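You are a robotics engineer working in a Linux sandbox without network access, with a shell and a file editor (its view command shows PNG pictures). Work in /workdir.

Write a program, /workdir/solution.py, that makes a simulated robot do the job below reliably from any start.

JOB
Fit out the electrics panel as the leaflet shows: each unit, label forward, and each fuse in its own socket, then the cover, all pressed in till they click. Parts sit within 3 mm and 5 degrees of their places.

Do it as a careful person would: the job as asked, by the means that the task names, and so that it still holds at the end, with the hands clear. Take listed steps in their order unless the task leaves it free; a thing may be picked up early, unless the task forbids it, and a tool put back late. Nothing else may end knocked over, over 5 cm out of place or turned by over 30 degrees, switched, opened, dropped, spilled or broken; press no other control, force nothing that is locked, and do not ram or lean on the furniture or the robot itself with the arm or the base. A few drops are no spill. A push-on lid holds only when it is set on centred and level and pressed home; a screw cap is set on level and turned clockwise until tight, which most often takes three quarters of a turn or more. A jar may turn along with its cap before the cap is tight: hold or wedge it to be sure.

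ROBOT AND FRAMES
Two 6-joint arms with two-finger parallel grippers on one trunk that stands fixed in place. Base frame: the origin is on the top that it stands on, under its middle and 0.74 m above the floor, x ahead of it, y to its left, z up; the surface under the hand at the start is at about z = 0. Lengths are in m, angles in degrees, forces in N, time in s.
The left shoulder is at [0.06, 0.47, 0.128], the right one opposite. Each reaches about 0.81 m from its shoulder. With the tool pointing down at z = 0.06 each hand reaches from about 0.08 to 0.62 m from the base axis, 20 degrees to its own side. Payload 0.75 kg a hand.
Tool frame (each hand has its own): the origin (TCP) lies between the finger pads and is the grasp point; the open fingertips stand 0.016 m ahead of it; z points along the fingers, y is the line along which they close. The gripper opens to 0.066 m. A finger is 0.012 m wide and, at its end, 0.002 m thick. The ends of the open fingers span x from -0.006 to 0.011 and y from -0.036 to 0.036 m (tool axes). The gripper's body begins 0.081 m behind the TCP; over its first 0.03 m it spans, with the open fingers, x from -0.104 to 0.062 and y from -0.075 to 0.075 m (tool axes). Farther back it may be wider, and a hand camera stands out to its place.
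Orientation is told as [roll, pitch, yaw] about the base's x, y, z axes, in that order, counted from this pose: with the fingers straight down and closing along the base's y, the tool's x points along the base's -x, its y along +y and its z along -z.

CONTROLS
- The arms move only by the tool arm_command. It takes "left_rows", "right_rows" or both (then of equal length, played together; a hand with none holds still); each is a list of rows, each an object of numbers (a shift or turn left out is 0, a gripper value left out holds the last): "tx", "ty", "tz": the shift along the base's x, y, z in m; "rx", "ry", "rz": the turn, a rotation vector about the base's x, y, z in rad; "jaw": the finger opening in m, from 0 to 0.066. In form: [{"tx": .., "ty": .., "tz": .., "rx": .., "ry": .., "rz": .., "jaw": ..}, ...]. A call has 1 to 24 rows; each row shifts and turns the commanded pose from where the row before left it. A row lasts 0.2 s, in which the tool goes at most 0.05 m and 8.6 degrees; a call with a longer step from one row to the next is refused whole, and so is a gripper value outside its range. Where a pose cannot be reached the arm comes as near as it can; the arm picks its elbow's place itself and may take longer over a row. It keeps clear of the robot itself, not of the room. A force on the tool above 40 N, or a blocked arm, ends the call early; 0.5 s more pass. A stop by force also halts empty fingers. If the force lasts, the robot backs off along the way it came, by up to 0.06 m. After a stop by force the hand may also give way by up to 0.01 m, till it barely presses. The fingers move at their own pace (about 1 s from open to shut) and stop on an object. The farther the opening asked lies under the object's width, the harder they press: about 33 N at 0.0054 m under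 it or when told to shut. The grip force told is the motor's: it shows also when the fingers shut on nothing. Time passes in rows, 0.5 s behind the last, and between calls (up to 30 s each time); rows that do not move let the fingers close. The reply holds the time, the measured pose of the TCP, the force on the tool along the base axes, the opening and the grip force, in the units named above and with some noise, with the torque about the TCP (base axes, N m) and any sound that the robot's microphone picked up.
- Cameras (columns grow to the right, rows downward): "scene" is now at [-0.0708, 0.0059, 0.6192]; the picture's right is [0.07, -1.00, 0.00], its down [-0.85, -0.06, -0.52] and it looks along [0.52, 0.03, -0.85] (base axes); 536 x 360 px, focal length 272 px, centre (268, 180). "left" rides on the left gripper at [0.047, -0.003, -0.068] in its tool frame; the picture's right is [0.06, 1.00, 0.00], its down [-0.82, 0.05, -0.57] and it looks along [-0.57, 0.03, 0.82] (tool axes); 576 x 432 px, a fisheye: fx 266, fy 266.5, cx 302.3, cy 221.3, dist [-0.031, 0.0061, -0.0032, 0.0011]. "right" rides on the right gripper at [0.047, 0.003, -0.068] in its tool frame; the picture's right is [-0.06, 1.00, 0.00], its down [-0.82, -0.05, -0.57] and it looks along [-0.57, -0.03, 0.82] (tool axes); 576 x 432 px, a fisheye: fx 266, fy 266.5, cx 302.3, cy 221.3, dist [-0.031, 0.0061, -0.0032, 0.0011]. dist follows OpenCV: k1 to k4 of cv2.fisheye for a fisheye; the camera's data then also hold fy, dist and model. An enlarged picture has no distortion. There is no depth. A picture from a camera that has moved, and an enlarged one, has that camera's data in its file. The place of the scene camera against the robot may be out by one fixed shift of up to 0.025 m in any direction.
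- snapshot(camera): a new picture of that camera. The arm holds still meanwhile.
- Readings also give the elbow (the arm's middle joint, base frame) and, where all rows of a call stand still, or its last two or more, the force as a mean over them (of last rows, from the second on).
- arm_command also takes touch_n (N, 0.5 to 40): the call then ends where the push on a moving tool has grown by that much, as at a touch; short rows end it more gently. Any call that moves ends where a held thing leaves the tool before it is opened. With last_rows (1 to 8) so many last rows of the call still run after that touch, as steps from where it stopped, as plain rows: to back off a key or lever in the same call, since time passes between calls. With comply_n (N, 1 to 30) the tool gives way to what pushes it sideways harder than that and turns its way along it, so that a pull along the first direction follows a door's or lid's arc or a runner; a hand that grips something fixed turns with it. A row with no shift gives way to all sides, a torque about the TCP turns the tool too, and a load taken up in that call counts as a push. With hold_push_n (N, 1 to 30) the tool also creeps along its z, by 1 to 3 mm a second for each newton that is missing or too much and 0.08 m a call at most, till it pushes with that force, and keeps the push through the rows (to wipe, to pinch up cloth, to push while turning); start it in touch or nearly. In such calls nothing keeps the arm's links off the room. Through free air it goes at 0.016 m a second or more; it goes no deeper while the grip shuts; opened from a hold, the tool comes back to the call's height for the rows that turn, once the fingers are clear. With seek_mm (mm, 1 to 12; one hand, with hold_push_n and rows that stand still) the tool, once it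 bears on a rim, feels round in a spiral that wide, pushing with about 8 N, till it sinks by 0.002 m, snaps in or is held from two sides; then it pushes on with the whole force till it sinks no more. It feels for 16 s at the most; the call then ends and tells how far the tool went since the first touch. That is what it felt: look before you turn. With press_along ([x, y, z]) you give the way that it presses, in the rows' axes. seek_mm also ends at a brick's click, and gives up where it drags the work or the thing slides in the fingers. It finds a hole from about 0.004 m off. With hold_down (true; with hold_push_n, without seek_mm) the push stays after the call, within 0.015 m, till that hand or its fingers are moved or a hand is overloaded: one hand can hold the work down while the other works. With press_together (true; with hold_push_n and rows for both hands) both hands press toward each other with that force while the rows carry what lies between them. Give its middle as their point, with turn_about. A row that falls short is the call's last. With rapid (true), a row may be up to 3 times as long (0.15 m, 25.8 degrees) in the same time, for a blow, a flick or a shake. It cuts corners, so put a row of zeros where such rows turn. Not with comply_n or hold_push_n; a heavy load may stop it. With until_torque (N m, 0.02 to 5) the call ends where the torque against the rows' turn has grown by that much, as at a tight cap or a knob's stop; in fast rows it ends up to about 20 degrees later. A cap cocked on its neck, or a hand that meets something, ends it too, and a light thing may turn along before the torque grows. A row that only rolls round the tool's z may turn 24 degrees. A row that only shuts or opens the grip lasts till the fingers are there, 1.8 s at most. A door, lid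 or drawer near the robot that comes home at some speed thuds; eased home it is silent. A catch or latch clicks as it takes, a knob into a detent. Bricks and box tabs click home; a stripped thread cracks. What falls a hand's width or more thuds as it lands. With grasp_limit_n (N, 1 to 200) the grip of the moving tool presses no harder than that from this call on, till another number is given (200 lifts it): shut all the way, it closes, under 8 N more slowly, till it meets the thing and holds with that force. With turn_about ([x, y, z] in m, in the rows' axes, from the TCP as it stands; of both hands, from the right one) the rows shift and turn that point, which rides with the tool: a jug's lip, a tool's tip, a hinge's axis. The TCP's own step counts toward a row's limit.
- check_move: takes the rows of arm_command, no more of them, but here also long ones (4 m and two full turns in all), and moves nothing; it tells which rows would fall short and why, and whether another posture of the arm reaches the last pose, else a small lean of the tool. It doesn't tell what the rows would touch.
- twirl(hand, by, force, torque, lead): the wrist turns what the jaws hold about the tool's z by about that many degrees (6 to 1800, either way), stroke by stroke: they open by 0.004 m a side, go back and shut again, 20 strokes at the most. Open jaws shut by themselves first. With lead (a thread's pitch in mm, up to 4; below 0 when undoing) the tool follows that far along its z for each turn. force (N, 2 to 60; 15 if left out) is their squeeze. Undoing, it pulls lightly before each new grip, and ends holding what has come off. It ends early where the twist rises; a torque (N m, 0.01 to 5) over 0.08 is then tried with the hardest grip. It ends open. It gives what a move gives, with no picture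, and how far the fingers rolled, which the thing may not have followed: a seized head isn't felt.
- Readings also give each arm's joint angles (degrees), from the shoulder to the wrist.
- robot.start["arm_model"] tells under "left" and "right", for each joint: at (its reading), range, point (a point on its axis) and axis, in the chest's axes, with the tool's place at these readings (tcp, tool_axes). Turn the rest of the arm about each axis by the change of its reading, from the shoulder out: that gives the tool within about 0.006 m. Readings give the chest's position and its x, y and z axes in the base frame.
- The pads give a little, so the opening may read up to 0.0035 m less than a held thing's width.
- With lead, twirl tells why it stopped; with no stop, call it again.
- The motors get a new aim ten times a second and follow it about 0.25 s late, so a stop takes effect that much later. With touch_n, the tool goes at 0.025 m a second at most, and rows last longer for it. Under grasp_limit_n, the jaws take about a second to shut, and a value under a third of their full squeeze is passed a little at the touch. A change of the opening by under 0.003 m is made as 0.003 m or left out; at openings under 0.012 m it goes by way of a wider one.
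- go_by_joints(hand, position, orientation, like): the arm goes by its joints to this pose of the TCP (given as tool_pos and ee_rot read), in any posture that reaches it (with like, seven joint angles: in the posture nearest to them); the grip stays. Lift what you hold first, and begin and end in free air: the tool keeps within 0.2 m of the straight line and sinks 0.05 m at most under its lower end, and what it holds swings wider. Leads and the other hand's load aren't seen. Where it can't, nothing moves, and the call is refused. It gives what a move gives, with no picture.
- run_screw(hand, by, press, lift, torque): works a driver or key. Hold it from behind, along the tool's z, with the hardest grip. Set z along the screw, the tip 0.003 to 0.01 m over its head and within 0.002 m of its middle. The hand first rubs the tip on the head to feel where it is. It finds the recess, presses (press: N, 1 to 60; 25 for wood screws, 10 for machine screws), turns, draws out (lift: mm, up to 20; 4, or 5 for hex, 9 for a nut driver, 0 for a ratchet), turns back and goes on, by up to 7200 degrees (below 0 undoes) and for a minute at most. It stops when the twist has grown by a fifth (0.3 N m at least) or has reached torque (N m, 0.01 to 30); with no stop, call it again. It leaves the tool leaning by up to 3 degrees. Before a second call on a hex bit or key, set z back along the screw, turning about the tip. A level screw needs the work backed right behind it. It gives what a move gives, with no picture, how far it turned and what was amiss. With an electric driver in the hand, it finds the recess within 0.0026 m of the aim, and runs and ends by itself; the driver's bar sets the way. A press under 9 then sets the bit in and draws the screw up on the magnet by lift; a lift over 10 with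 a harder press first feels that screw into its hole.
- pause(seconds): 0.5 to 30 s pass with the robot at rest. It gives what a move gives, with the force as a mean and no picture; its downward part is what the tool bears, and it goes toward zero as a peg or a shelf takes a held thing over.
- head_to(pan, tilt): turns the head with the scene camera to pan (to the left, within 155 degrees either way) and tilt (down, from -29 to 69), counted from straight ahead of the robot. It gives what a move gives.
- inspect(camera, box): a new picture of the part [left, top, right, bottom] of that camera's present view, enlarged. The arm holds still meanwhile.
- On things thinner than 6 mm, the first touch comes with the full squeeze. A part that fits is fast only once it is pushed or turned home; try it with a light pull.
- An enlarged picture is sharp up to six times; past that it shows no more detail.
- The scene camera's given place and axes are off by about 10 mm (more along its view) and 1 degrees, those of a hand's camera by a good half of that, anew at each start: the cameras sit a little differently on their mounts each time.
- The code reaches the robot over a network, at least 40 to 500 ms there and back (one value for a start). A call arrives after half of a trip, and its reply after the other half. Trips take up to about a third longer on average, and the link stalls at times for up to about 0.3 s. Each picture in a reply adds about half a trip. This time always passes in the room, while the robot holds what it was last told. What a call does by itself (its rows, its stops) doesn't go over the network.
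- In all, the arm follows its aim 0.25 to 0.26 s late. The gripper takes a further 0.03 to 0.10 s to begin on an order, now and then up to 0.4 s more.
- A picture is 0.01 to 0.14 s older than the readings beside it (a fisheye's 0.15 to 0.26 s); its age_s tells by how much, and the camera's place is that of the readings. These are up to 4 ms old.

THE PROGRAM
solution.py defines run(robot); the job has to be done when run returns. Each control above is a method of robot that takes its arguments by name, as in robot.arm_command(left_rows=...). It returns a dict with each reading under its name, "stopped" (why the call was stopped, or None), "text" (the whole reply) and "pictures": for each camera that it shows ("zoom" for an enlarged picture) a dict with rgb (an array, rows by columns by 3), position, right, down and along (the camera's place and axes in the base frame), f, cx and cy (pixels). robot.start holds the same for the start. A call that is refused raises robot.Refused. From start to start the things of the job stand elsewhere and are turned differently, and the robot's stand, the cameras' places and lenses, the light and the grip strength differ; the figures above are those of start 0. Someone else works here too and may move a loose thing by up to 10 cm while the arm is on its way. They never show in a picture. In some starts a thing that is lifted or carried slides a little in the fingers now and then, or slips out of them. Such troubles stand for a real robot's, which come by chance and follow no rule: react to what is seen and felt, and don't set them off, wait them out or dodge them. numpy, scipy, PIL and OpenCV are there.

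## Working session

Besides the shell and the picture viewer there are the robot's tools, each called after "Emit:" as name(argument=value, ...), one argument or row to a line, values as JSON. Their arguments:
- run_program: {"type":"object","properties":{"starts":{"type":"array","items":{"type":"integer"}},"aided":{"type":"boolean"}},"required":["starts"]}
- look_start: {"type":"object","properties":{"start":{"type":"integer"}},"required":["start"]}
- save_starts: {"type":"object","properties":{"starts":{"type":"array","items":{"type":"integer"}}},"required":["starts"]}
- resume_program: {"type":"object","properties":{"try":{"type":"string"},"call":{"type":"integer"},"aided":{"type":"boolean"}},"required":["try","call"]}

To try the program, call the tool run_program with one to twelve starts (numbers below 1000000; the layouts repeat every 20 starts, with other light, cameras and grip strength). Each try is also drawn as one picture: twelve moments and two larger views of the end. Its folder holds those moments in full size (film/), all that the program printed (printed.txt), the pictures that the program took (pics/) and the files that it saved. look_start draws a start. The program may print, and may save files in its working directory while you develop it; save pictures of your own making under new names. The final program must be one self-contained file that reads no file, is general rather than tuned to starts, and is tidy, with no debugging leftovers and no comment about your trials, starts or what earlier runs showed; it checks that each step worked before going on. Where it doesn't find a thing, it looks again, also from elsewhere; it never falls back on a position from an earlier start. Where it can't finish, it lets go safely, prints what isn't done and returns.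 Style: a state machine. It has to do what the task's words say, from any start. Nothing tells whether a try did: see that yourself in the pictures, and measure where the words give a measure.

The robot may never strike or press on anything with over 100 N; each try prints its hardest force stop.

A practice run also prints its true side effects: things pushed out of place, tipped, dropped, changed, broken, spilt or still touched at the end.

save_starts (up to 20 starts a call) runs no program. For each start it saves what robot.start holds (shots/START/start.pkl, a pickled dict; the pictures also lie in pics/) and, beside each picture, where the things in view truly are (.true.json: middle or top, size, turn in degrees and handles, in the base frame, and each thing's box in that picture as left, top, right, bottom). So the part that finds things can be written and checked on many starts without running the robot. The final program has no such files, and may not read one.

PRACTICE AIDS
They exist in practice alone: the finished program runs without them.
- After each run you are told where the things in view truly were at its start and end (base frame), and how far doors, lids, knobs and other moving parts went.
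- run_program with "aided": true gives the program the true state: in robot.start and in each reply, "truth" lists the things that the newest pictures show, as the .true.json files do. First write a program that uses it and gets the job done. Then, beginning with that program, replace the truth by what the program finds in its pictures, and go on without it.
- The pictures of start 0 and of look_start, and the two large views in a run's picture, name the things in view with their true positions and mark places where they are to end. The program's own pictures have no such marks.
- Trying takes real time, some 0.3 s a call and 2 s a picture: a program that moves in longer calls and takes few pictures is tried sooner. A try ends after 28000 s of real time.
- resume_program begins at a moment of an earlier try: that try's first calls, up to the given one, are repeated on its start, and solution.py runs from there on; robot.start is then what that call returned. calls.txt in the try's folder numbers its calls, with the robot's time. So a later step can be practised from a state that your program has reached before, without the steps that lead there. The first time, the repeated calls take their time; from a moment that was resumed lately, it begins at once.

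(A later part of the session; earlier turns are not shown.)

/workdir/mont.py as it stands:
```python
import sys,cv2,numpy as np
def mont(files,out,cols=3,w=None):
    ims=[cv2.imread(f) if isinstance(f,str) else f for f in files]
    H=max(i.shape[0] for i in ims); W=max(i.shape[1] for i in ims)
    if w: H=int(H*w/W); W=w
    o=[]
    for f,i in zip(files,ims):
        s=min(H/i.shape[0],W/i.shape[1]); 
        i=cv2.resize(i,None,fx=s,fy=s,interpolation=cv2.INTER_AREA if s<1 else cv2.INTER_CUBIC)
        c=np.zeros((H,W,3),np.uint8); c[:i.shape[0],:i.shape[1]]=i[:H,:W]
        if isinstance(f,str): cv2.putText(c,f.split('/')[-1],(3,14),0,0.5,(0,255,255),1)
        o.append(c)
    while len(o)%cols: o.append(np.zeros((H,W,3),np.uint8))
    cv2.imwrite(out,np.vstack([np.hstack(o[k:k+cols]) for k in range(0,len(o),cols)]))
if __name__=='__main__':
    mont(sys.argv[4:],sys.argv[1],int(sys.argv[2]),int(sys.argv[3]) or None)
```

```bash
cd /workdir; cat src/d_vision3.py src/e_kinematics.py src/f_robot.py src/g_paths.py
```

```text
def find_leaflet(view):
    """The pose of the leaflet, which stands behind the station."""
    fits = []
    for x, y in itertools.product((0.14, 0.19), (-0.12, 0, 0.12)):
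        outline = Outline(view, LEAFLET, shift(x, y), FIXTURES, 3)
        for _, offset in best_shifts(slide(view, outline, 24, 2), 2, 3):
            T = shift(*on_table(view.T[:3, 3], apply(swing(view, outline.pixels.mean(0), offset), (x, y, 0))))
            fit = fit_pose([view], LEAFLET, T, FIXTURES, (T, weights((30, 30, 0.5), (0.1, 2, 5))), (10, 5, 3))
            rim = Outline(view, LEAFLET, fit.T, FIXTURES, 3)
            step = (view.sample((rim.pixels + 2 * rim.normal)[None]) - view.sample((rim.pixels - 2 * rim.normal)[None]))[0]
            paler = (step * unit(rim.sides[:, 1] - rim.sides[:, 0])).sum(1)
            fits.append((fit.score + np.clip(paler / 80, 0, 1).mean(), fit.T))
    return max(fits, key=lambda f: f[0])[1]


def nearest_twin(part, T, like):
    """Of the poses of a part whose body looks as at T, the one that is most like another pose."""
    R = like[:3, :3].T @ T[:3, :3]
    if part.round:
        return T @ spin(2, np.arctan2(R[0, 1] - R[1, 0], R[0, 0] + R[1, 1]))
    turns = part.twins + [twin @ part.flip for twin in part.twins if part.clear]
    return T @ max(turns, key=lambda twin: np.trace(R @ twin[:3, :3]))


def find_key(part, T, view, known):
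    """Which way a unit's key and label point, by where pale pixels show. Gives its pose and how clear that is."""
    patch = patch_for(part, view, apply(T, part.middle), known)
    eye, pixels = patch.T[:3, 3], pixel_grid(patch, 2).reshape(-1, 2)
    rays, seen = patch.rays(pixels), tones(patch.smooth)[::2, ::2].reshape(-1, 3)
    free = trace(known, eye, rays)[0] > np.linalg.norm(apply(T, part.middle) - eye) + part.radius
    fits = [refine(part, T @ twin, patch, known, False) for twin in part.twins] if part.round else []
    poses = [fit.T for fit in fits] or [T @ twin for twin in part.twins]
    hits = [trace([(part.shape, P)], eye, rays) for P in poses]
    body = np.array([(colour == part.colour).all(1) for _, _, colour, _ in hits]) & free
    pale = np.array([which == 0 for _, which, _, _ in hits]) & ~body & free
    if min(pale.all(0).sum(), body.all(0).sum()) < 20:
        return T, 0.0
    dark, light = (np.median(seen[where.all(0)], 0) for where in (body, pale))
    paleness = np.clip((seen - dark) @ (light - dark) / ((light - dark) @ (light - dark)), 0, 1) - 0.5
    scores = (pale & body.any(0)) @ paleness
    best = scores.argmax()
    rivals = [k for k, P in enumerate(poses) if gap(P, poses[best])[1] > 45]
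    margins = [(scores[best] - scores[k]) / (((pale[best] & body[k]) | (pale[k] & body[best])).sum() + 15) for k in rivals]
    note("key", part.name, scores, margins, dark, light)
    return poses[best], min(margins, default=0.0)


# ---------------------------------------------------------------- arm kinematics

JOINT_AXES = (2, 1, 1, 2, 1, 2)
JOINT_PLACES = ((0, 0, 0), (0, 0, 0), (0.06, 0, 0.3), (0, 0, 0.2), (0, 0, 0.1), (0, 0, 0.105))
FLANGE_TO_TCP, WRIST_TO_TCP, FOREARM = 0.0947, 0.1997, 0.3
UPPER_ARM, CRANK = np.hypot(0.06, 0.3), np.arctan2(0.06, 0.3)
# The working range keeps off the joint stops, the stretched elbow and the straight wrist.
JOINT_LOW = np.array([-120, -85, 30, -160, 18, -168]) * DEG
JOINT_HIGH = np.array([120, 66, 168, 160, 121, 168]) * DEG
DOWN = np.diag([-1.0, 1.0, -1.0])


def spin(axis, angles):
    """Poses that turn about the y (1) or z (2) axis by each of the angles."""
    i, j = (2, 0) if axis == 1 else (0, 1)
    T = np.zeros(np.shape(angles) + (4, 4))
    T[..., axis, axis] = T[..., 3, 3] = 1
    T[..., i, i] = T[..., j, j] = np.cos(angles)
    T[..., j, i] = np.sin(angles)
    T[..., i, j] = -T[..., j, i]
    return T


class Chain:
    """The six joints of one arm, in the base frame. Works on single postures and on arrays of them."""

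    def __init__(self, side):
        self.sign = -1 if side == "left" else 1
        self.signs = np.array([self.sign, 1, 1, self.sign, 1, self.sign])
        self.shoulder = np.array([0.06, -0.47 * self.sign, 0.128])

    def frames(self, q):
        T, frames = pose(None, self.shoulder), []
        for k in range(6):
            step = spin(JOINT_AXES[k], self.signs[k] * q[..., k])
            step[..., :3, 3] = JOINT_PLACES[k]
            T = T @ step
            frames.append(T)
        return frames

    def tool(self, q):
        return self.frames(q)[-1] @ shift(z=FLANGE_TO_TCP)

    def jacobian(self, q):
        frames = self.frames(q)
        tcp = apply(frames[-1], (0, 0, FLANGE_TO_TCP))
        axes = np.array([F[:3, a] * s for F, a, s in zip(frames, JOINT_AXES, self.signs)])
        return np.c_[np.cross(axes, tcp - np.array(frames)[:, :3, 3]), axes].T

    def solve(self, T):
        """Joint angles with the elbow up and the wrist bent forward. Out of reach, the elbow is stretched."""
        wrist = T[..., :3, 3] - WRIST_TO_TCP * T[..., :3, 2] - self.shoulder
        heading, out = np.arctan2(wrist[..., 1], wrist[..., 0]), np.hypot(wrist[..., 0], wrist[..., 1])
        bend = np.arccos(np.clip(((wrist ** 2).sum(-1) - UPPER_ARM ** 2 - FOREARM ** 2) / (2 * UPPER_ARM * FOREARM), -1, 1))
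        lean = np.arctan2(out, wrist[..., 2]) - np.arctan2(FOREARM * np.sin(bend), UPPER_ARM + FOREARM * np.cos(bend))
        R = spin(1, -lean - bend) @ spin(2, -heading) @ T
        return self.signs * np.stack([heading, lean - CRANK, bend + CRANK, np.arctan2(R[..., 1, 2], R[..., 0, 2]),
                                      np.arccos(np.clip(R[..., 2, 2], -1, 1)), np.arctan2(R[..., 2, 1], -R[..., 2, 0])], -1)


def leeway(q):
    """How far (degrees) a posture lies inside the working range."""
    return np.minimum(q - JOINT_LOW, JOINT_HIGH - q).min(-1) / DEG


def hand_pose(place, yaw=0.0, lean=(0.0, 0.0)):
    """A tool pose with the fingers down, turned by yaw and then leant about x and y (degrees)."""
    return pose(rot(np.r_[lean, 0] * DEG) @ rot(EZ * yaw * DEG) @ DOWN, place)


def read_pose(reply, side):
    R = Rotation.from_euler("xyz", reply[side + "_ee_rot"], degrees=True).as_matrix() @ DOWN
    return pose(R, reply[side + "_tool_pos"])


# ---------------------------------------------------------------- the arms and cameras

OPEN = 0.066
# How far (degrees) a command has to lead each joint: for each N m of load, and to overcome its friction.
GIVE = np.array([0.3, 0.22, 0.11, 0.55, 0.4, 0.6])
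FRICTION = np.array([0.17, 0.6, 0.2, 0.19, 0.27, 0.21])
FRICTION_BY_LOAD = np.array([0, 0.09, 0.09, 0.1, 0, 0])
MASSES = ((1, (0.02, 0, 0.2), 0.8), (2, (0, 0, 0.1), 0.32), (3, (0, 0, 0.05), 0.41), (4, (0, 0, 0.05), 0.12),
          (5, (-0.012, 0, 0), 0.6))
WIDE_BOX, FINGER_BOX = (122, 0, 482, 360), (152, 20, 452, 320)


class Trouble(Exception):
    """A step did not go as it should."""


class Arm:
    """One arm with its camera. Postures are joint angles as read; poses are true ones, in the world."""

    def __init__(self, rig, side):
        self.rig, self.side, self.chain = rig, side, Chain(side)
        self.lens = rig.robot.start["pictures"][side]
        self.told_mount = inv(read_pose(rig.robot.start, side)) @ View(self.lens).told
        self.mount, self.offsets = self.told_mount, np.zeros(6)
        self.mount_prior = (self.told_mount, weights((3, 3, 7), 0.6))
        self.read(rig.robot.start)
        self.aim, self.aim_known, self.heading = self.chain.tool(self.q), False, np.zeros(6)
        self.part, self.held = None, None
        self.rest = self.chain.solve(hand_pose((0.2, -0.42 * self.chain.sign, 0.24), 20 * self.chain.sign))

    def read(self, reply):
        self.q = self.chain.solve(read_pose(reply, self.side))
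        self.opening = reply[self.side + "_gripper_width"]
        self.force = np.array(reply[self.side + "_contact_force"])

    def tool(self, q=None):
        return self.rig.base @ self.chain.tool((self.q if q is None else q) + self.offsets)

    def posture(self, T):
        return self.chain.solve(inv(self.rig.base) @ T) - self.offsets

    def bodies(self, q=None, opening=None):
        """The fingers, the palm and the links."""
        q = self.q if q is None else q
        frames, T = self.chain.frames(q + self.offsets), self.tool(q)
        return ([(fingers(self.opening if opening is None else opening), T), (PALM, T)]
                + [(shape, self.rig.base @ frames[k]) for k, shape in LINKS.items()])

    def cargo(self, q=None):
        return [(self.part.shape, self.tool(q) @ self.held)] if self.part else []

    def leads(self, q):
        """How far the motors' aims must lead a posture to bear the arm's weight, and to overcome friction."""
        frames, load = self.chain.frames(q), np.zeros(6)
        for link, centre, mass in MASSES:
            for j in range(link + 1):
                lever = apply(frames[link], centre) - frames[j][:3, 3]
                load[j] += 9.81 * mass * self.chain.signs[j] * (frames[j][:2, JOINT_AXES[j]] @ (-lever[1], lever[0]))
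        return -DEG * GIVE * load, DEG * (FRICTION + FRICTION_BY_LOAD * np.abs(load))

    def command_for(self, q, heading):
        """The pose to command so that the soft joints, moving in these directions, come to this posture."""
        weight, friction = self.leads(q)
        return self.chain.tool(q + weight + heading * friction)

    def send(self, aims, jaw=None, **options):
        """Commands these poses one after the other."""
        rows = []
        for aim in aims:
            step = np.r_[aim[:3, 3] - self.aim[:3, 3], rotvec(aim[:3, :3] @ self.aim[:3, :3].T)]
            count = int(max(np.linalg.norm(step[:3]) / 0.048, np.linalg.norm(step[3:]) / 0.145)) + 1
            rows += [dict(zip(("tx", "ty", "tz", "rx", "ry", "rz"), (step / count).tolist())) for _ in range(count)]
            self.aim = aim
        if jaw is not None:
            rows[0]["jaw"] = float(np.clip(jaw, 0, OPEN))
        for k in range(0, len(rows), 24):
            stopped = self.rig.call("arm_command", **{self.side + "_rows": rows[k:k + 24]}, **options)["stopped"]
            if stopped:
                self.aim, self.aim_known, self.heading = self.command_for(self.q, 0), False, np.zeros(6)
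                raise Trouble(f"the {self.side} arm was stopped: {stopped}")

    def follow(self, postures, pace=1.0, jaw=None, free=True):
        """Goes through postures, straight in joint space, and leaves the motors slack at the last."""
        aims, start = [], self.q
        for goal in postures:
            probe = self.chain.tool(np.linspace(start, goal, 7))
            speed = np.max([gap(a, b) for a, b in zip(probe, probe[1:])], 0) * 6 / (0.036, 7.5)
            heading = np.clip((goal - start) / (0.08 * DEG), -1, 1)
            aims += [self.command_for(q, heading) for q in np.linspace(start, goal, int(speed.max() / pace) + 2)[1:]]
            start = goal
        self.send(aims + [aims[-1]] * 3 + [self.command_for(start, 0)], jaw)
        self.heading = np.zeros(6)
        if free:
            miss = (self.q - start) * (0.4 if self.aim_known else 1.0)
            self.aim, self.aim_known = self.command_for(start + miss, 0), True

    def line(self, T, stride=0.03):
        """Postures on the straight way to a pose."""
        start = self.tool()
        distance, turned = gap(start, T)
        way = untwist(inv(start) @ T)
        return [self.posture(start @ twist(way * k)) for k in np.linspace(0, 1, int(max(distance / stride, turned / 10)) + 2)[1:]]

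    def nudge(self, change, rows=2):
        """Moves the motors' aims by a small change of posture, and takes up the slack of joints that turn round."""
        heading = np.where(np.abs(change) > 0.04 * DEG, np.sign(change), self.heading)
        start = self.chain.solve(self.aim) + 0.8 * (heading - self.heading) * self.leads(self.q)[1]
        self.heading = heading
        self.send([self.chain.tool(start + change * min(k / max(rows - 1, 1), 1)) for k in range(1, rows + 1)])

    def glide(self, T, point=(0, 0, 0), within=0.001, stride=0.012):
        """Goes straight to a pose in short steps, till a point of the tool is near enough to its place."""
        way = self.line(T, stride)
        for k, q in enumerate(way + [way[-1]] * 6):
            if k >= len(way):
                miss = np.linalg.norm(apply(self.tool(), point) - apply(T, point))
                note("   glide", k - len(way), miss / MM, (self.q - q) / DEG)
                if miss < within and gap(self.tool(), T)[1] < 1:
                    return
            if gap(self.tool(), self.tool(q))[0] > stride * (k < len(way)) + 0.005:
                raise Trouble(f"something is in the way of the {self.side} hand")
            self.nudge(q - self.q, 3 if k < len(way) else 2)

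    def yielding(self, force, point):
        """The lead of the motors' aims that makes a point of the tool push with a force."""
        T, force = self.chain.tool(self.q), force @ self.rig.base[:3, :3]
        return DEG * GIVE * (np.r_[force, np.cross(T[:3, :3] @ point, force)] @ self.chain.jacobian(self.q))

    def relax(self):
        """Takes all push off the motors."""
        self.send([self.command_for(self.q, 0)] * 2)
        self.heading = np.zeros(6)

    def set_jaw(self, opening):
        """Opens or shuts the fingers and waits till they are there."""
        self.send([self.aim] * 3, opening)
        for _ in range(4):
            before = self.opening
            if abs(before - opening) < 0.001:
                break
            self.send([self.aim])
            if abs(self.opening - before) < 0.0003:
                break

    def enlarge(self, box_px):
        view = View(self.rig.call("inspect", camera=self.side, box=[float(b) for b in box_px])["pictures"]["zoom"])
        view.T, view.arm, view.q = self.tool() @ self.mount, self, self.q
        return view

    def look_at(self, point, radius):
        """An enlarged picture of what lies within a radius round a point."""
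        c = apply(inv(self.tool() @ self.mount), point)
        off_axis = np.arctan2(np.hypot(*c[:2]), c[2])
        bent = off_axis * (1 + np.polyval(np.r_[self.lens["dist"][::-1], 0], off_axis ** 2))
        centre = np.array([self.lens["cx"], self.lens["cy"]]) + self.lens["f"] * bent * unit(c[:2])
        size = np.array(self.lens["rgb"].shape[1::-1])
        half = np.clip(self.lens["f"] * np.arctan(radius / np.linalg.norm(c)), 48, 180)
        centre = np.clip(centre, half, size - half)
        return self.enlarge(np.r_[centre - half, centre + half])


class Rig:
    """The robot, with what has been learnt of where its arms and cameras truly are."""

    def __init__(self, robot):
        self.robot, self.base, self.heard = robot, np.eye(4), ""
        self.arms = [Arm(self, "left"), Arm(self, "right")]
        self.sightings, self.base_prior, self.scene, self.scene_pose = [], None, None, None

    def call(self, name, **arguments):
        reply = getattr(self.robot, name)(**arguments)
        note_reply(name, arguments, reply)
        if "left_tool_pos" in reply:
            self.heard += reply["text"]
            for arm in self.arms:
                arm.read(reply)
        return reply

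    def other(self, arm):
        return self.arms[1 - self.arms.index(arm)]

    def bodies(self):
        return [body for arm in self.arms for body in arm.bodies()]

    def scene_view(self, points):
        """An enlarged picture from the scene camera that holds these points."""
        self.scene.T = self.scene_pose
        pixels = self.scene.project(np.asarray(points)) + 0.5
        half = np.clip(((pixels.max(0) - pixels.min(0)) / self.scene.size).max(), 1 / 6, 1) * self.scene.size / 2
        centre = np.clip((pixels.max(0) + pixels.min(0)) / 2, half, self.scene.size - half)
        view = View(self.call("inspect", camera="scene", box=np.r_[centre - half, centre + half].tolist())["pictures"]["zoom"])
        view.T = self.scene_pose
        return view

    def find_station(self, tilt):
        """Places the scene camera, and with it the base, against the station. True if that is sure."""
        self.call("head_to", pan=0, tilt=tilt)
        height, width = self.robot.start["pictures"]["scene"]["rgb"].shape[:2]
        view = self.scene = View(self.call("inspect", camera="scene", box=[0, 0, width, height])["pictures"]["zoom"])
        candidates, fits = [], []
        for x, yaw in itertools.product((0.22, 0.28, 0.34, 0.4), range(-15, 16, 3)):
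            view.T = inv(shift(x) @ turn(EZ, yaw)) @ view.told
            outline = Outline(view, STATION, HERE, (), 3)
            candidates += [(score, inv(swing(view, outline.pixels.mean(0), offset)) @ view.T)
                           for score, offset in best_shifts(slide(view, outline, 40, 2), 2, 1)]
        for _, view.T in sorted(candidates, key=lambda c: -c[0])[:6]:
            fits.append(place_camera([view], (), weights(30, 5), (8, 5, 3, 2)))
        self.scene_pose = max(fits, key=lambda fit: fit.score).T
        fit = place_camera([self.scene_view(area(-0.15, 0.15, -0.31, 0.31))], (), weights(20, 3), (8, 4, 2))
        self.scene_pose = view.T = fit.T
        B = fit.T @ inv(view.told)
        middle = on_table(view.told[:3, 3], inv(B)[:3, 3])
        self.base = self.base_prior = spin(2, np.arctan2(B[1, 0] - B[0, 1], B[0, 0] + B[1, 1])) @ shift(*-middle)
        note("station", fit.score, tw(inv(self.base)))
        return fit.score > 0.55

    def measure_mount(self, arm):
        """Finds how a hand's camera sits on its mount from the look of the fingers at two openings."""
        backdrop = [(Shape([box(-2000, 2000, -2000, 2000, 300, 310, GREY, 0)]), HERE)]
        shots = []
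        for opening in (0.03, OPEN):
            arm.set_jaw(opening)
            view = arm.enlarge(FINGER_BOX)
            view.T = arm.told_mount
            shots.append((view, fingers(arm.opening)))
        A = adjoint(inv(arm.told_mount))
        vague = A.T @ weights((4, 4, 9), 0.6) @ A
        candidates = []
        for depth in np.arange(-18, 19, 6) * MM:
            start = shift(*depth * view.T[:3, 2])
            outline = Outline(view, shots[1][1], start, backdrop, 4)
            for _, offset in best_shifts(slide(view, outline, 44, 2), 2, 3):
                rays = view.rays([outline.pixels.mean(0), outline.pixels.mean(0) + offset])
                wide = fit_pose([view], shots[1][1], shift(*(rays[1] - rays[0]) * 0.085) @ start, backdrop, (HERE, vague), (14, 8, 4, 2))
                narrow = fit_pose([shots[0][0]], shots[0][1], wide.T, backdrop, (wide.T, vague + wide.info), (4, 2))
                candidates.append((wide.score + narrow.score, narrow.T, vague + wide.info + narrow.info))
        score, T, info = max(candidates, key=lambda c: c[0])
        note("fingers", arm.side, score, tw(T))
        arm.mount = inv(T) @ arm.told_mount
        A = adjoint(arm.mount)
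        arm.mount_prior = (arm.mount, A.T @ np.linalg.inv(np.linalg.inv(info) + np.linalg.inv(weights(0.15, 0.08))) @ A)

    def sight(self, view, others):
        """Places a hand's view against the station and, if that is sure, calibrates the arms anew with it."""
        fit = locate(view, others)
        note("sight", view.arm.side, fit.score, fit.count, tw(inv(view.T) @ fit.T))
        if fit.score < 0.45 or fit.count < 100:
            return False
        info = np.linalg.inv(np.linalg.inv(fit.info + weights(100, 50)) + np.linalg.inv(weights(0.3, 0.08)))
        self.sightings.append((view.arm, view.q, fit.T, np.linalg.cholesky(info).T))
        self.calibrate()
        return True

    def calibrate(self):
        """Finds the joint offsets, camera mounts and place of the base that agree best with all sightings."""
        scale = np.array([MM] * 3 + [DEG] * 3)

        def adopt(x):
            self.base = self.base_prior @ twist(x[24:] * scale)
            for arm, y in zip(self.arms, x[:24].reshape(2, 12)):
                arm.offsets, arm.mount = y[:6] * DEG, arm.mount_prior[0] @ twist(y[6:] * scale)

        def errors(x):
            adopt(x)
            rows = [root @ untwist(inv(T) @ arm.tool(q) @ arm.mount) for arm, q, T, root in self.sightings]
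            rows = [row / (1 + row @ row / 30) ** 0.25 for row in rows]
            for arm, y in zip(self.arms, x[:24].reshape(2, 12)):
                rows += [y[:6] / (1, 1, 1, 3, 3, 3), np.linalg.cholesky(arm.mount_prior[1]).T @ (y[6:] * scale)]
            return np.concatenate(rows + [x[24:] / (20, 20, 0.5, 0.05, 0.05, 1.5)])

        start = np.concatenate([np.r_[arm.offsets / DEG, untwist(inv(arm.mount_prior[0]) @ arm.mount) / scale] for arm in self.arms]
                               + [untwist(inv(self.base_prior) @ self.base) / scale])
        adopt(least_squares(errors, start, ftol=1e-4, max_nfev=12).x)


# ---------------------------------------------------------------- moving through the room

def room_for(bodies, obstacles, enough):
    """The gap between some bodies and the obstacles, but no more than enough."""
    for body in bodies:
        enough = clearance(body, obstacles, enough)
        if enough < 0:
            break
    return enough


def find_route(arm, goal, obstacles, margin):
    """Postures that lead an arm to a goal with a margin to the obstacles, or None."""
    def room_at(q, enough):
        return room_for(arm.bodies(q) + arm.cargo(q), obstacles, enough)

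    ends = [(arm.tool(q), room_at(q, margin)) for q in (arm.q, goal)]
    nodes = [arm.q, goal]

    @functools.cache
    def passable(i, j):
        probe = arm.tool(np.linspace(nodes[i], nodes[j], 7))
        count = int(6 * np.max([np.array(gap(a, b)) / (0.018, 7) for a, b in zip(probe, probe[1:])])) + 1
        for k in sorted(range(1, count + 1), key=lambda k: k * 0.618 % 1):
            q = nodes[i] + (nodes[j] - nodes[i]) * k / count
            needed = min([margin] + [room - 0.001 + 0.1 * gap(arm.tool(q), T)[0] for T, room in ends])
            if room_at(q, max(needed, 0)) < needed:
                return False
        return True

    def length(way):
        return sum(np.linalg.norm((nodes[a] - nodes[b]) * (3, 3, 2, 1, 1, 0.5)) for a, b in zip(way, way[1:]))

    if passable(0, 1):
        return [goal]
    random = np.random.default_rng(0)
    home = apply(arm.rig.base, (0.2, -0.25 * arm.chain.sign, 0.24))
    spots = [shift(z=dz) @ T for T, _ in ends for dz in (0.04, 0.1)]
    spots += [shift(*0.06 * unit(home - T[:3, 3])) @ T @ shift(z=-dz) for T, _ in ends for dz in (0, 0.05)]
    spots += [pose(arm.tool(arm.q + (goal - arm.q) * part)[:3, :3], home + random.normal(0, 0.06, 3))
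              for part in np.linspace(0, 1, 11)]
    for T in spots:
        q = np.clip(arm.posture(T), JOINT_LOW, JOINT_HIGH)
        if room_at(q, margin) >= margin:
            nodes.append(q)
    ways = [(0, *via, 1) for count in (1, 2, 3) for via in itertools.permutations(range(2, len(nodes)), count)]
    for way in sorted(ways, key=lambda way: length(way) + 0.3 * len(way)):
        if all(passable(a, b) for a, b in zip(way, way[1:])):
            return [nodes[k] for k in way[1:] for _ in range(2)][:-1]
    return None
```

```bash
cd /workdir; cat src/h_holds.py; cat dev/core.py
```

```text
# ---------------------------------------------------------------- choosing how to hold a part

CONTACT = np.array([3.5, 0, 12]) * MM
STANDOFF, HOVER = 0.055, 0.03
Hold = collections.namedtuple("Hold", "arm grip width")


def wide_enough(width):
    """The opening with which the fingers go round a part."""
    return min(width + 0.014, OPEN)


def just_free(width):
    """The opening with which the fingers leave a fitted part."""
    return max(width + 0.007, 0.013)


@functools.cache
def grips_of(part):
    """All grips on a part: the tool's poses in its frame, the widths between the fingers and how poor each is."""
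    half = np.r_[part.half_size, np.ptp(part.heights) / 2]
    centre, folds = EZ * part.heights.mean(), len(part.twins)
    slack = (half - np.minimum(0.0065, 0.75 * half)) * (half > 0.003) * (1, not part.round, 1)
    steps = [np.linspace(-s, s, 2 * int(np.ceil(s / 0.011)) + 1) for s in slack]
    axes = [k for k in range(3 if part.clear else 2 if folds == 2 else 1) if half[k] < 0.03]
    grips = []
    for twin, k, sign, a in itertools.product(part.twins[:folds // 2], axes, (1, -1), np.arange(24) * 15 * DEG):
        i, j = (k + 1) % 3, (k + 2) % 3
        across, u, v = np.eye(3)[[k, i, j]]
        along = np.cos(a) * u + np.sin(a) * v
        R = np.c_[np.cross(sign * across, along), sign * across, along]
        for du, dv in itertools.product(steps[i], steps[j]):
            G = twin @ pose(R, centre + du * u + dv * v - R @ CONTACT)
            depth = CONTACT[2] - apply(inv(G), part.shape.corners)[:, 2].min()
            ahead = (du * u + dv * v) @ along
            poor = (du ** 2 + dv ** 2) / 0.02 ** 2 + max(ahead, 0) / 0.02 + 1.5 * (k == 2 or min(half[i], half[j]) < 0.003)
            if depth < 0.06:
                grips.append((G, 2 * half[k], poor))
    return [np.array(column) for column in zip(*grips)]


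def hand_balls(grips, widths):
    """Balls that stand in for the hand at each of these grips: their centres and radii."""
    finger = [(2, side * 0.7 * r, z, r, side) for side in (1, -1) for z, r in ((13, 5), (4, 7), (-9, 11), (-28, 17), (-56, 25))]
    palm = [(0, 45, -97, 35, 0), (0, -45, -97, 35, 0), (0, 0, -125, 48, 0), (43, 0, -76, 30, 0), (-86, 0, -117, 40, 0)]
    balls = np.array(finger + palm)
    centres = balls[:, :3] * MM + (widths[:, None] / 2 + 0.003)[..., None] * balls[:, 4:] * EY
    return centres @ grips[:, :3, :3].transpose(0, 2, 1) + grips[:, None, :3, 3], balls[:, 3] * MM


def handover_costs(grips, widths, sides, givers, takers):
    """For each giver and taker among the holds, how awkward it is to have both hands on the part."""
    (a, radii), (b, _) = (hand_balls(grips[some], widths[some]) for some in (givers, takers))
    room = np.full((len(givers), len(takers)), np.inf)
    for i, j in itertools.product(range(len(radii)), repeat=2):
        room = np.minimum(room, cdist(a[:, i], b[:, j]) - radii[i] - radii[j])
    apart = np.arccos(np.clip(grips[givers, :3, 2] @ grips[takers, :3, 2].T, -1, 1)) / DEG
    costs = 2 + (np.maximum(0.007 - room, 0) / 0.005) ** 2 + ((apart - 100) / 50) ** 2
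    return np.where((room > -0.002) & (sides[givers, None] != sides[takers]), costs, np.inf)


def reach_costs(arm, poses, comfort):
    """How near an arm comes to the ends of its range on the way through these tool poses."""
    least = np.min([leeway(arm.posture(T)) for T in poses], 0)
    return np.where(least > 1, (1.5 * np.maximum(1 - least / comfort, 0)) ** 2, np.inf)


def lean_costs(T, usual, most):
    lean = np.arccos(np.clip(-T[:, 2, 2], -1, 1)) / DEG
    return np.where(lean < most, (lean / usual) ** 2, np.inf)


def crowding(arm, T, opening, obstacles):
    """The cost of how near a hand comes to the obstacles at a pose and on its way there."""
    room = 0.006
    for back in (0, 0.025):
        hand, *rest = arm.bodies(arm.posture(T @ shift(z=-back)), opening)
        room = clearance(hand, obstacles, room)
        if room < 0.001:
            return np.inf
    room = room_for(rest + arm.bodies(arm.posture(T), opening)[1:], obstacles, room + 0.008) - 0.008
    return ((0.006 - room) / 0.0035) ** 2 if room > 0.001 else np.inf


@functools.cache
def air():
    """Poses of all turns at some places in the free air in front of the panel."""
    places = itertools.product((-0.15, -0.11), (-0.07, 0, 0.07), (0.13, 0.18, 0.24))
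    return np.array([pose(R, place) for place in places for R in Rotation.random(1500, 0).as_matrix()])


def pose_in_air(part, holds, obstacles, costs=0.0):
    """A pose of a part in free air that suits all these holds at once, or None."""
    poses = air() @ shift(*-part.middle)
    costs = costs + poses[:, 2, 3] / 0.15
    for arm, grip, _ in holds:
        T = poses @ grip
        costs = costs + reach_costs(arm, [T, T @ shift(z=-STANDOFF)][:len(holds)], 25) + np.abs(arm.posture(T) - arm.q).mean(1)
        costs[T[:, 2, 3] - 0.13 * T[:, 2, 2] < 0.1] = np.inf
    for k in np.argsort(costs)[:min(50, np.isfinite(costs).sum())]:
        arms = [arm.bodies(arm.posture(poses[k] @ grip), wide_enough(width)) for arm, grip, width in holds]
        if all(room_for(bodies, obstacles, 0.025) >= 0.025 for bodies in arms) and (
                len(arms) == 1 or all(room_for(a[1:], b, 0.008) >= 0.008 for a, b in (arms, arms[::-1]))):
            return poses[k]
    return None


def plan_holds(rig, part, place, present, obstacles, failed):
    """The best series of holds that takes a part to its seat, from a place or from a present hold, with its cost."""
    grips, widths, poor = (np.concatenate([column, column]) for column in grips_of(part))
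    sides = np.repeat([0, 1], len(grips) // 2)
    for arm, grip, _ in failed:
        same = (sides == rig.arms.index(arm)) & ((grips[:, :3, :3] * grip[:3, :3]).sum((1, 2)) > 2.7)
        poor = poor + 1.5 * same
    if present:
        grips, widths, poor = np.r_[grips, [present.grip]], np.r_[widths, present.width], np.r_[poor, 0]
        sides = np.r_[sides, rig.arms.index(present.arm)]
    first, last = np.full((2, len(grips)), np.inf)
    for side, arm in enumerate(rig.arms):
        mine = sides == side
        T = part.seat @ grips[mine]
        last[mine] = lean_costs(T, 25, 50) + reach_costs(arm, [T, shift(z=part.travel + HOVER) @ T], 15)
        if not present:
            T = place @ grips[mine]
            first[mine] = lean_costs(T, 40, 65) + reach_costs(arm, [T, T @ shift(z=-STANDOFF), shift(z=0.04) @ T], 10)
    if present:
        first[-1] = 0
    starts, ends = (np.argsort(cost + poor)[:min(600, np.isfinite(cost).sum())] for cost in (first, last))
    middles = np.argsort(poor, kind="stable")[:600]
    if not len(starts) or not len(ends):
        return np.inf, []
    one, to_middle, from_middle = (handover_costs(grips, widths, sides, *pair)
                                   for pair in ((starts, ends), (starts, middles), (middles, ends)))
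    tried = set()

    def hold(n):
        return Hold(rig.arms[sides[n]], grips[n], widths[n])

    def similar(nodes, n):
        return (sides[nodes] == sides[n]) & ((grips[nodes, :3, :3] * grips[n, :3, :3]).sum((1, 2)) > 2.99)

    def fresh(*check):
        return check not in tried and not tried.add(check)

    for _ in range(1500):
        begin, end = (first + poor)[starts], (last + poor)[ends]
        direct, single = first + last + poor, begin[:, None] + one + end
        i, j = np.unravel_index(single.argmin(), single.shape)
        options = [(direct.min(), [direct.argmin()], []), (single[i, j], [starts[i], ends[j]], [(one, starts, ends)])]
        if min(direct.min(), single[i, j]) > 8:
            into, out = begin[:, None] + to_middle, from_middle + end
            double = into.min(0) + poor[middles] + out.min(1)
            m = double.argmin()
            options.append((double[m], [starts[into[:, m].argmin()], middles[m], ends[out[m].argmin()]],
                            [(to_middle, starts, middles), (from_middle, middles, ends)]))
        cost, nodes, links = min(options, key=lambda option: option[0])
        a, z = nodes[0], nodes[-1]
        if not np.isfinite(cost):
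            break
        if not present and fresh("pick", a):
            first[a] += crowding(hold(a).arm, place @ grips[a], wide_enough(widths[a]), obstacles) - 0.3
        elif fresh("fit", z):
            last[z] += crowding(hold(z).arm, part.seat @ grips[z], just_free(widths[z]), obstacles) - 0.3
        else:
            for (costs, givers, takers), m, n in zip(links, nodes, nodes[1:]):
                if fresh("meet", m, n) and pose_in_air(part, [hold(m), hold(n)], obstacles) is None:
                    costs[np.ix_(similar(givers, m), similar(takers, n))] = np.inf
                    break
            else:
                note("plan", part.name, cost, len(tried), first[a], last[z], poor[nodes], [(hold(n).arm.side, grips[n][:3, 2], grips[n][:3, 1], apply(grips[n], CONTACT) / MM) for n in nodes])
                return cost, [hold(n) for n in nodes]
    return np.inf, []
import glob as _g, pickle, sys, os, time
for _f in sorted(_g.glob('/workdir/src/*.py')):
    exec(compile(open(_f).read(),_f,'exec'))
np.set_printoptions(precision=2,suppress=True,linewidth=250)
sys.path.insert(0,'/workdir')
from mont import mont
def draw(view,bodies,others=(),scale=1.0,spacing=3,crop=None,see=False,gain=1.0):
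    im=np.clip(view.rgb[:,:,::-1]*gain,0,255).astype(np.uint8)
    im=cv2.resize(im,None,fx=scale,fy=scale,interpolation=cv2.INTER_CUBIC)
    for k,(s,T) in enumerate(bodies):
        o=Outline(view,s,T,[b for j,b in enumerate(bodies) if j!=k]+list(others),spacing,see and k==0)
        for p in o.pixels:
            cv2.circle(im,tuple(int(x) for x in np.round(((p+0.5)*scale-0.5)*16)),10,[(0,255,0),(255,0,255),(0,255,255),(255,255,0),(0,0,255)][k%5],-1,cv2.LINE_AA,4)
    if crop is not None:
        c=view.project(crop[0])*scale; h=crop[1]
        im=cv2.getRectSubPix(im,(2*h,2*h),(float(round(c[0]))+.5,float(round(c[1]))+.5))
    return im
def tw(T):
    x=untwist(T); return np.r_[x[:3]/MM,x[3:]/DEG]
DEV=dict(n=0,t=0,truth={},x=None,log='log.txt',out=None,pics=True)
def _fmt(x):
    if isinstance(x,(float,np.floating)): return '%.2f'%x
    if isinstance(x,np.ndarray): return '['+' '.join('%.2f'%v if abs(v)<10 else '%.0f'%v for v in x.ravel())+']'
    if isinstance(x,(list,tuple)): return '('+' '.join(_fmt(v) for v in x)+')'
    return str(x)
def note(*a):
    print('%3d'%DEV['n'],*[_fmt(x) for x in a],file=DEV['out'] or open(DEV['log'],'a'))
def note_reply(name,args,reply):
    DEV['n']+=1; DEV['t']=reply.get('time_s',DEV['t'])
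    for t in reply.get('truth',()) or ():
        DEV['truth'][t['name']]=dict(t,n=DEV['n'])
        if t['name']=='electrics panel' and DEV['x'] is None: DEV['x']=min((0.2445,0.2945,0.3445),key=lambda x:abs(x-t['centre'][0]))
    odd=[l[:150] for l in reply.get('text','').split('\n') if l.startswith(('heard','stopped')) or 'short' in l or 'itself' in l]
    if odd: note('   TEXT',' | '.join(odd))
def note_truth(part,T,tag=''):
    t=DEV['truth'].get(part.name)
    if t and DEV['x'] and t['n']>=DEV['n']-1:
        c=np.array(t['centre'])-(DEV['x'],0,0)
        note('   truth',tag,part.name,'est-true',(apply(T,part.middle)-c)/MM,'tilt %.1f/%d'%(angle(T[:3,2],EZ),t['tilt']),'yaw %.1f/%d'%(np.degrees(np.arctan2(T[1,0],T[0,0])),t['yaw']),'true-seat',(c-apply(part.seat,part.middle))/MM)
def note_view(tag,view,bodies,others=(),see=False):
    if not DEV['pics']: return
    os.makedirs('dbg',exist_ok=True)
    im=draw(view,bodies,others,see=see,gain=1.25,spacing=7); cv2.putText(im,'%d %s'%(DEV['n'],tag),(3,18),0,.7,(0,255,255),2)
    cv2.imwrite('dbg/%03d_%s.jpg'%(DEV['n'],tag.replace(' ','_')),im)
    pickle.dump(dict(rgb=view.rgb.astype(np.uint8),f=view.f,centre=view.centre,T=view.T,cast=view.cast,poses=[T for _,T in bodies],arm=(view.arm.tool(),view.arm.opening,view.arm.mount) if view.arm else None,truth=DEV['truth'],x=DEV['x']),open('dbg/%03d_%s.pkl'%(DEV['n'],tag.replace(' ','_')),'wb'))
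def note_scene(rig,p):
    if not DEV['pics']: return
    v=rig.scene_view([p]); note_view('scene',v,[])
```

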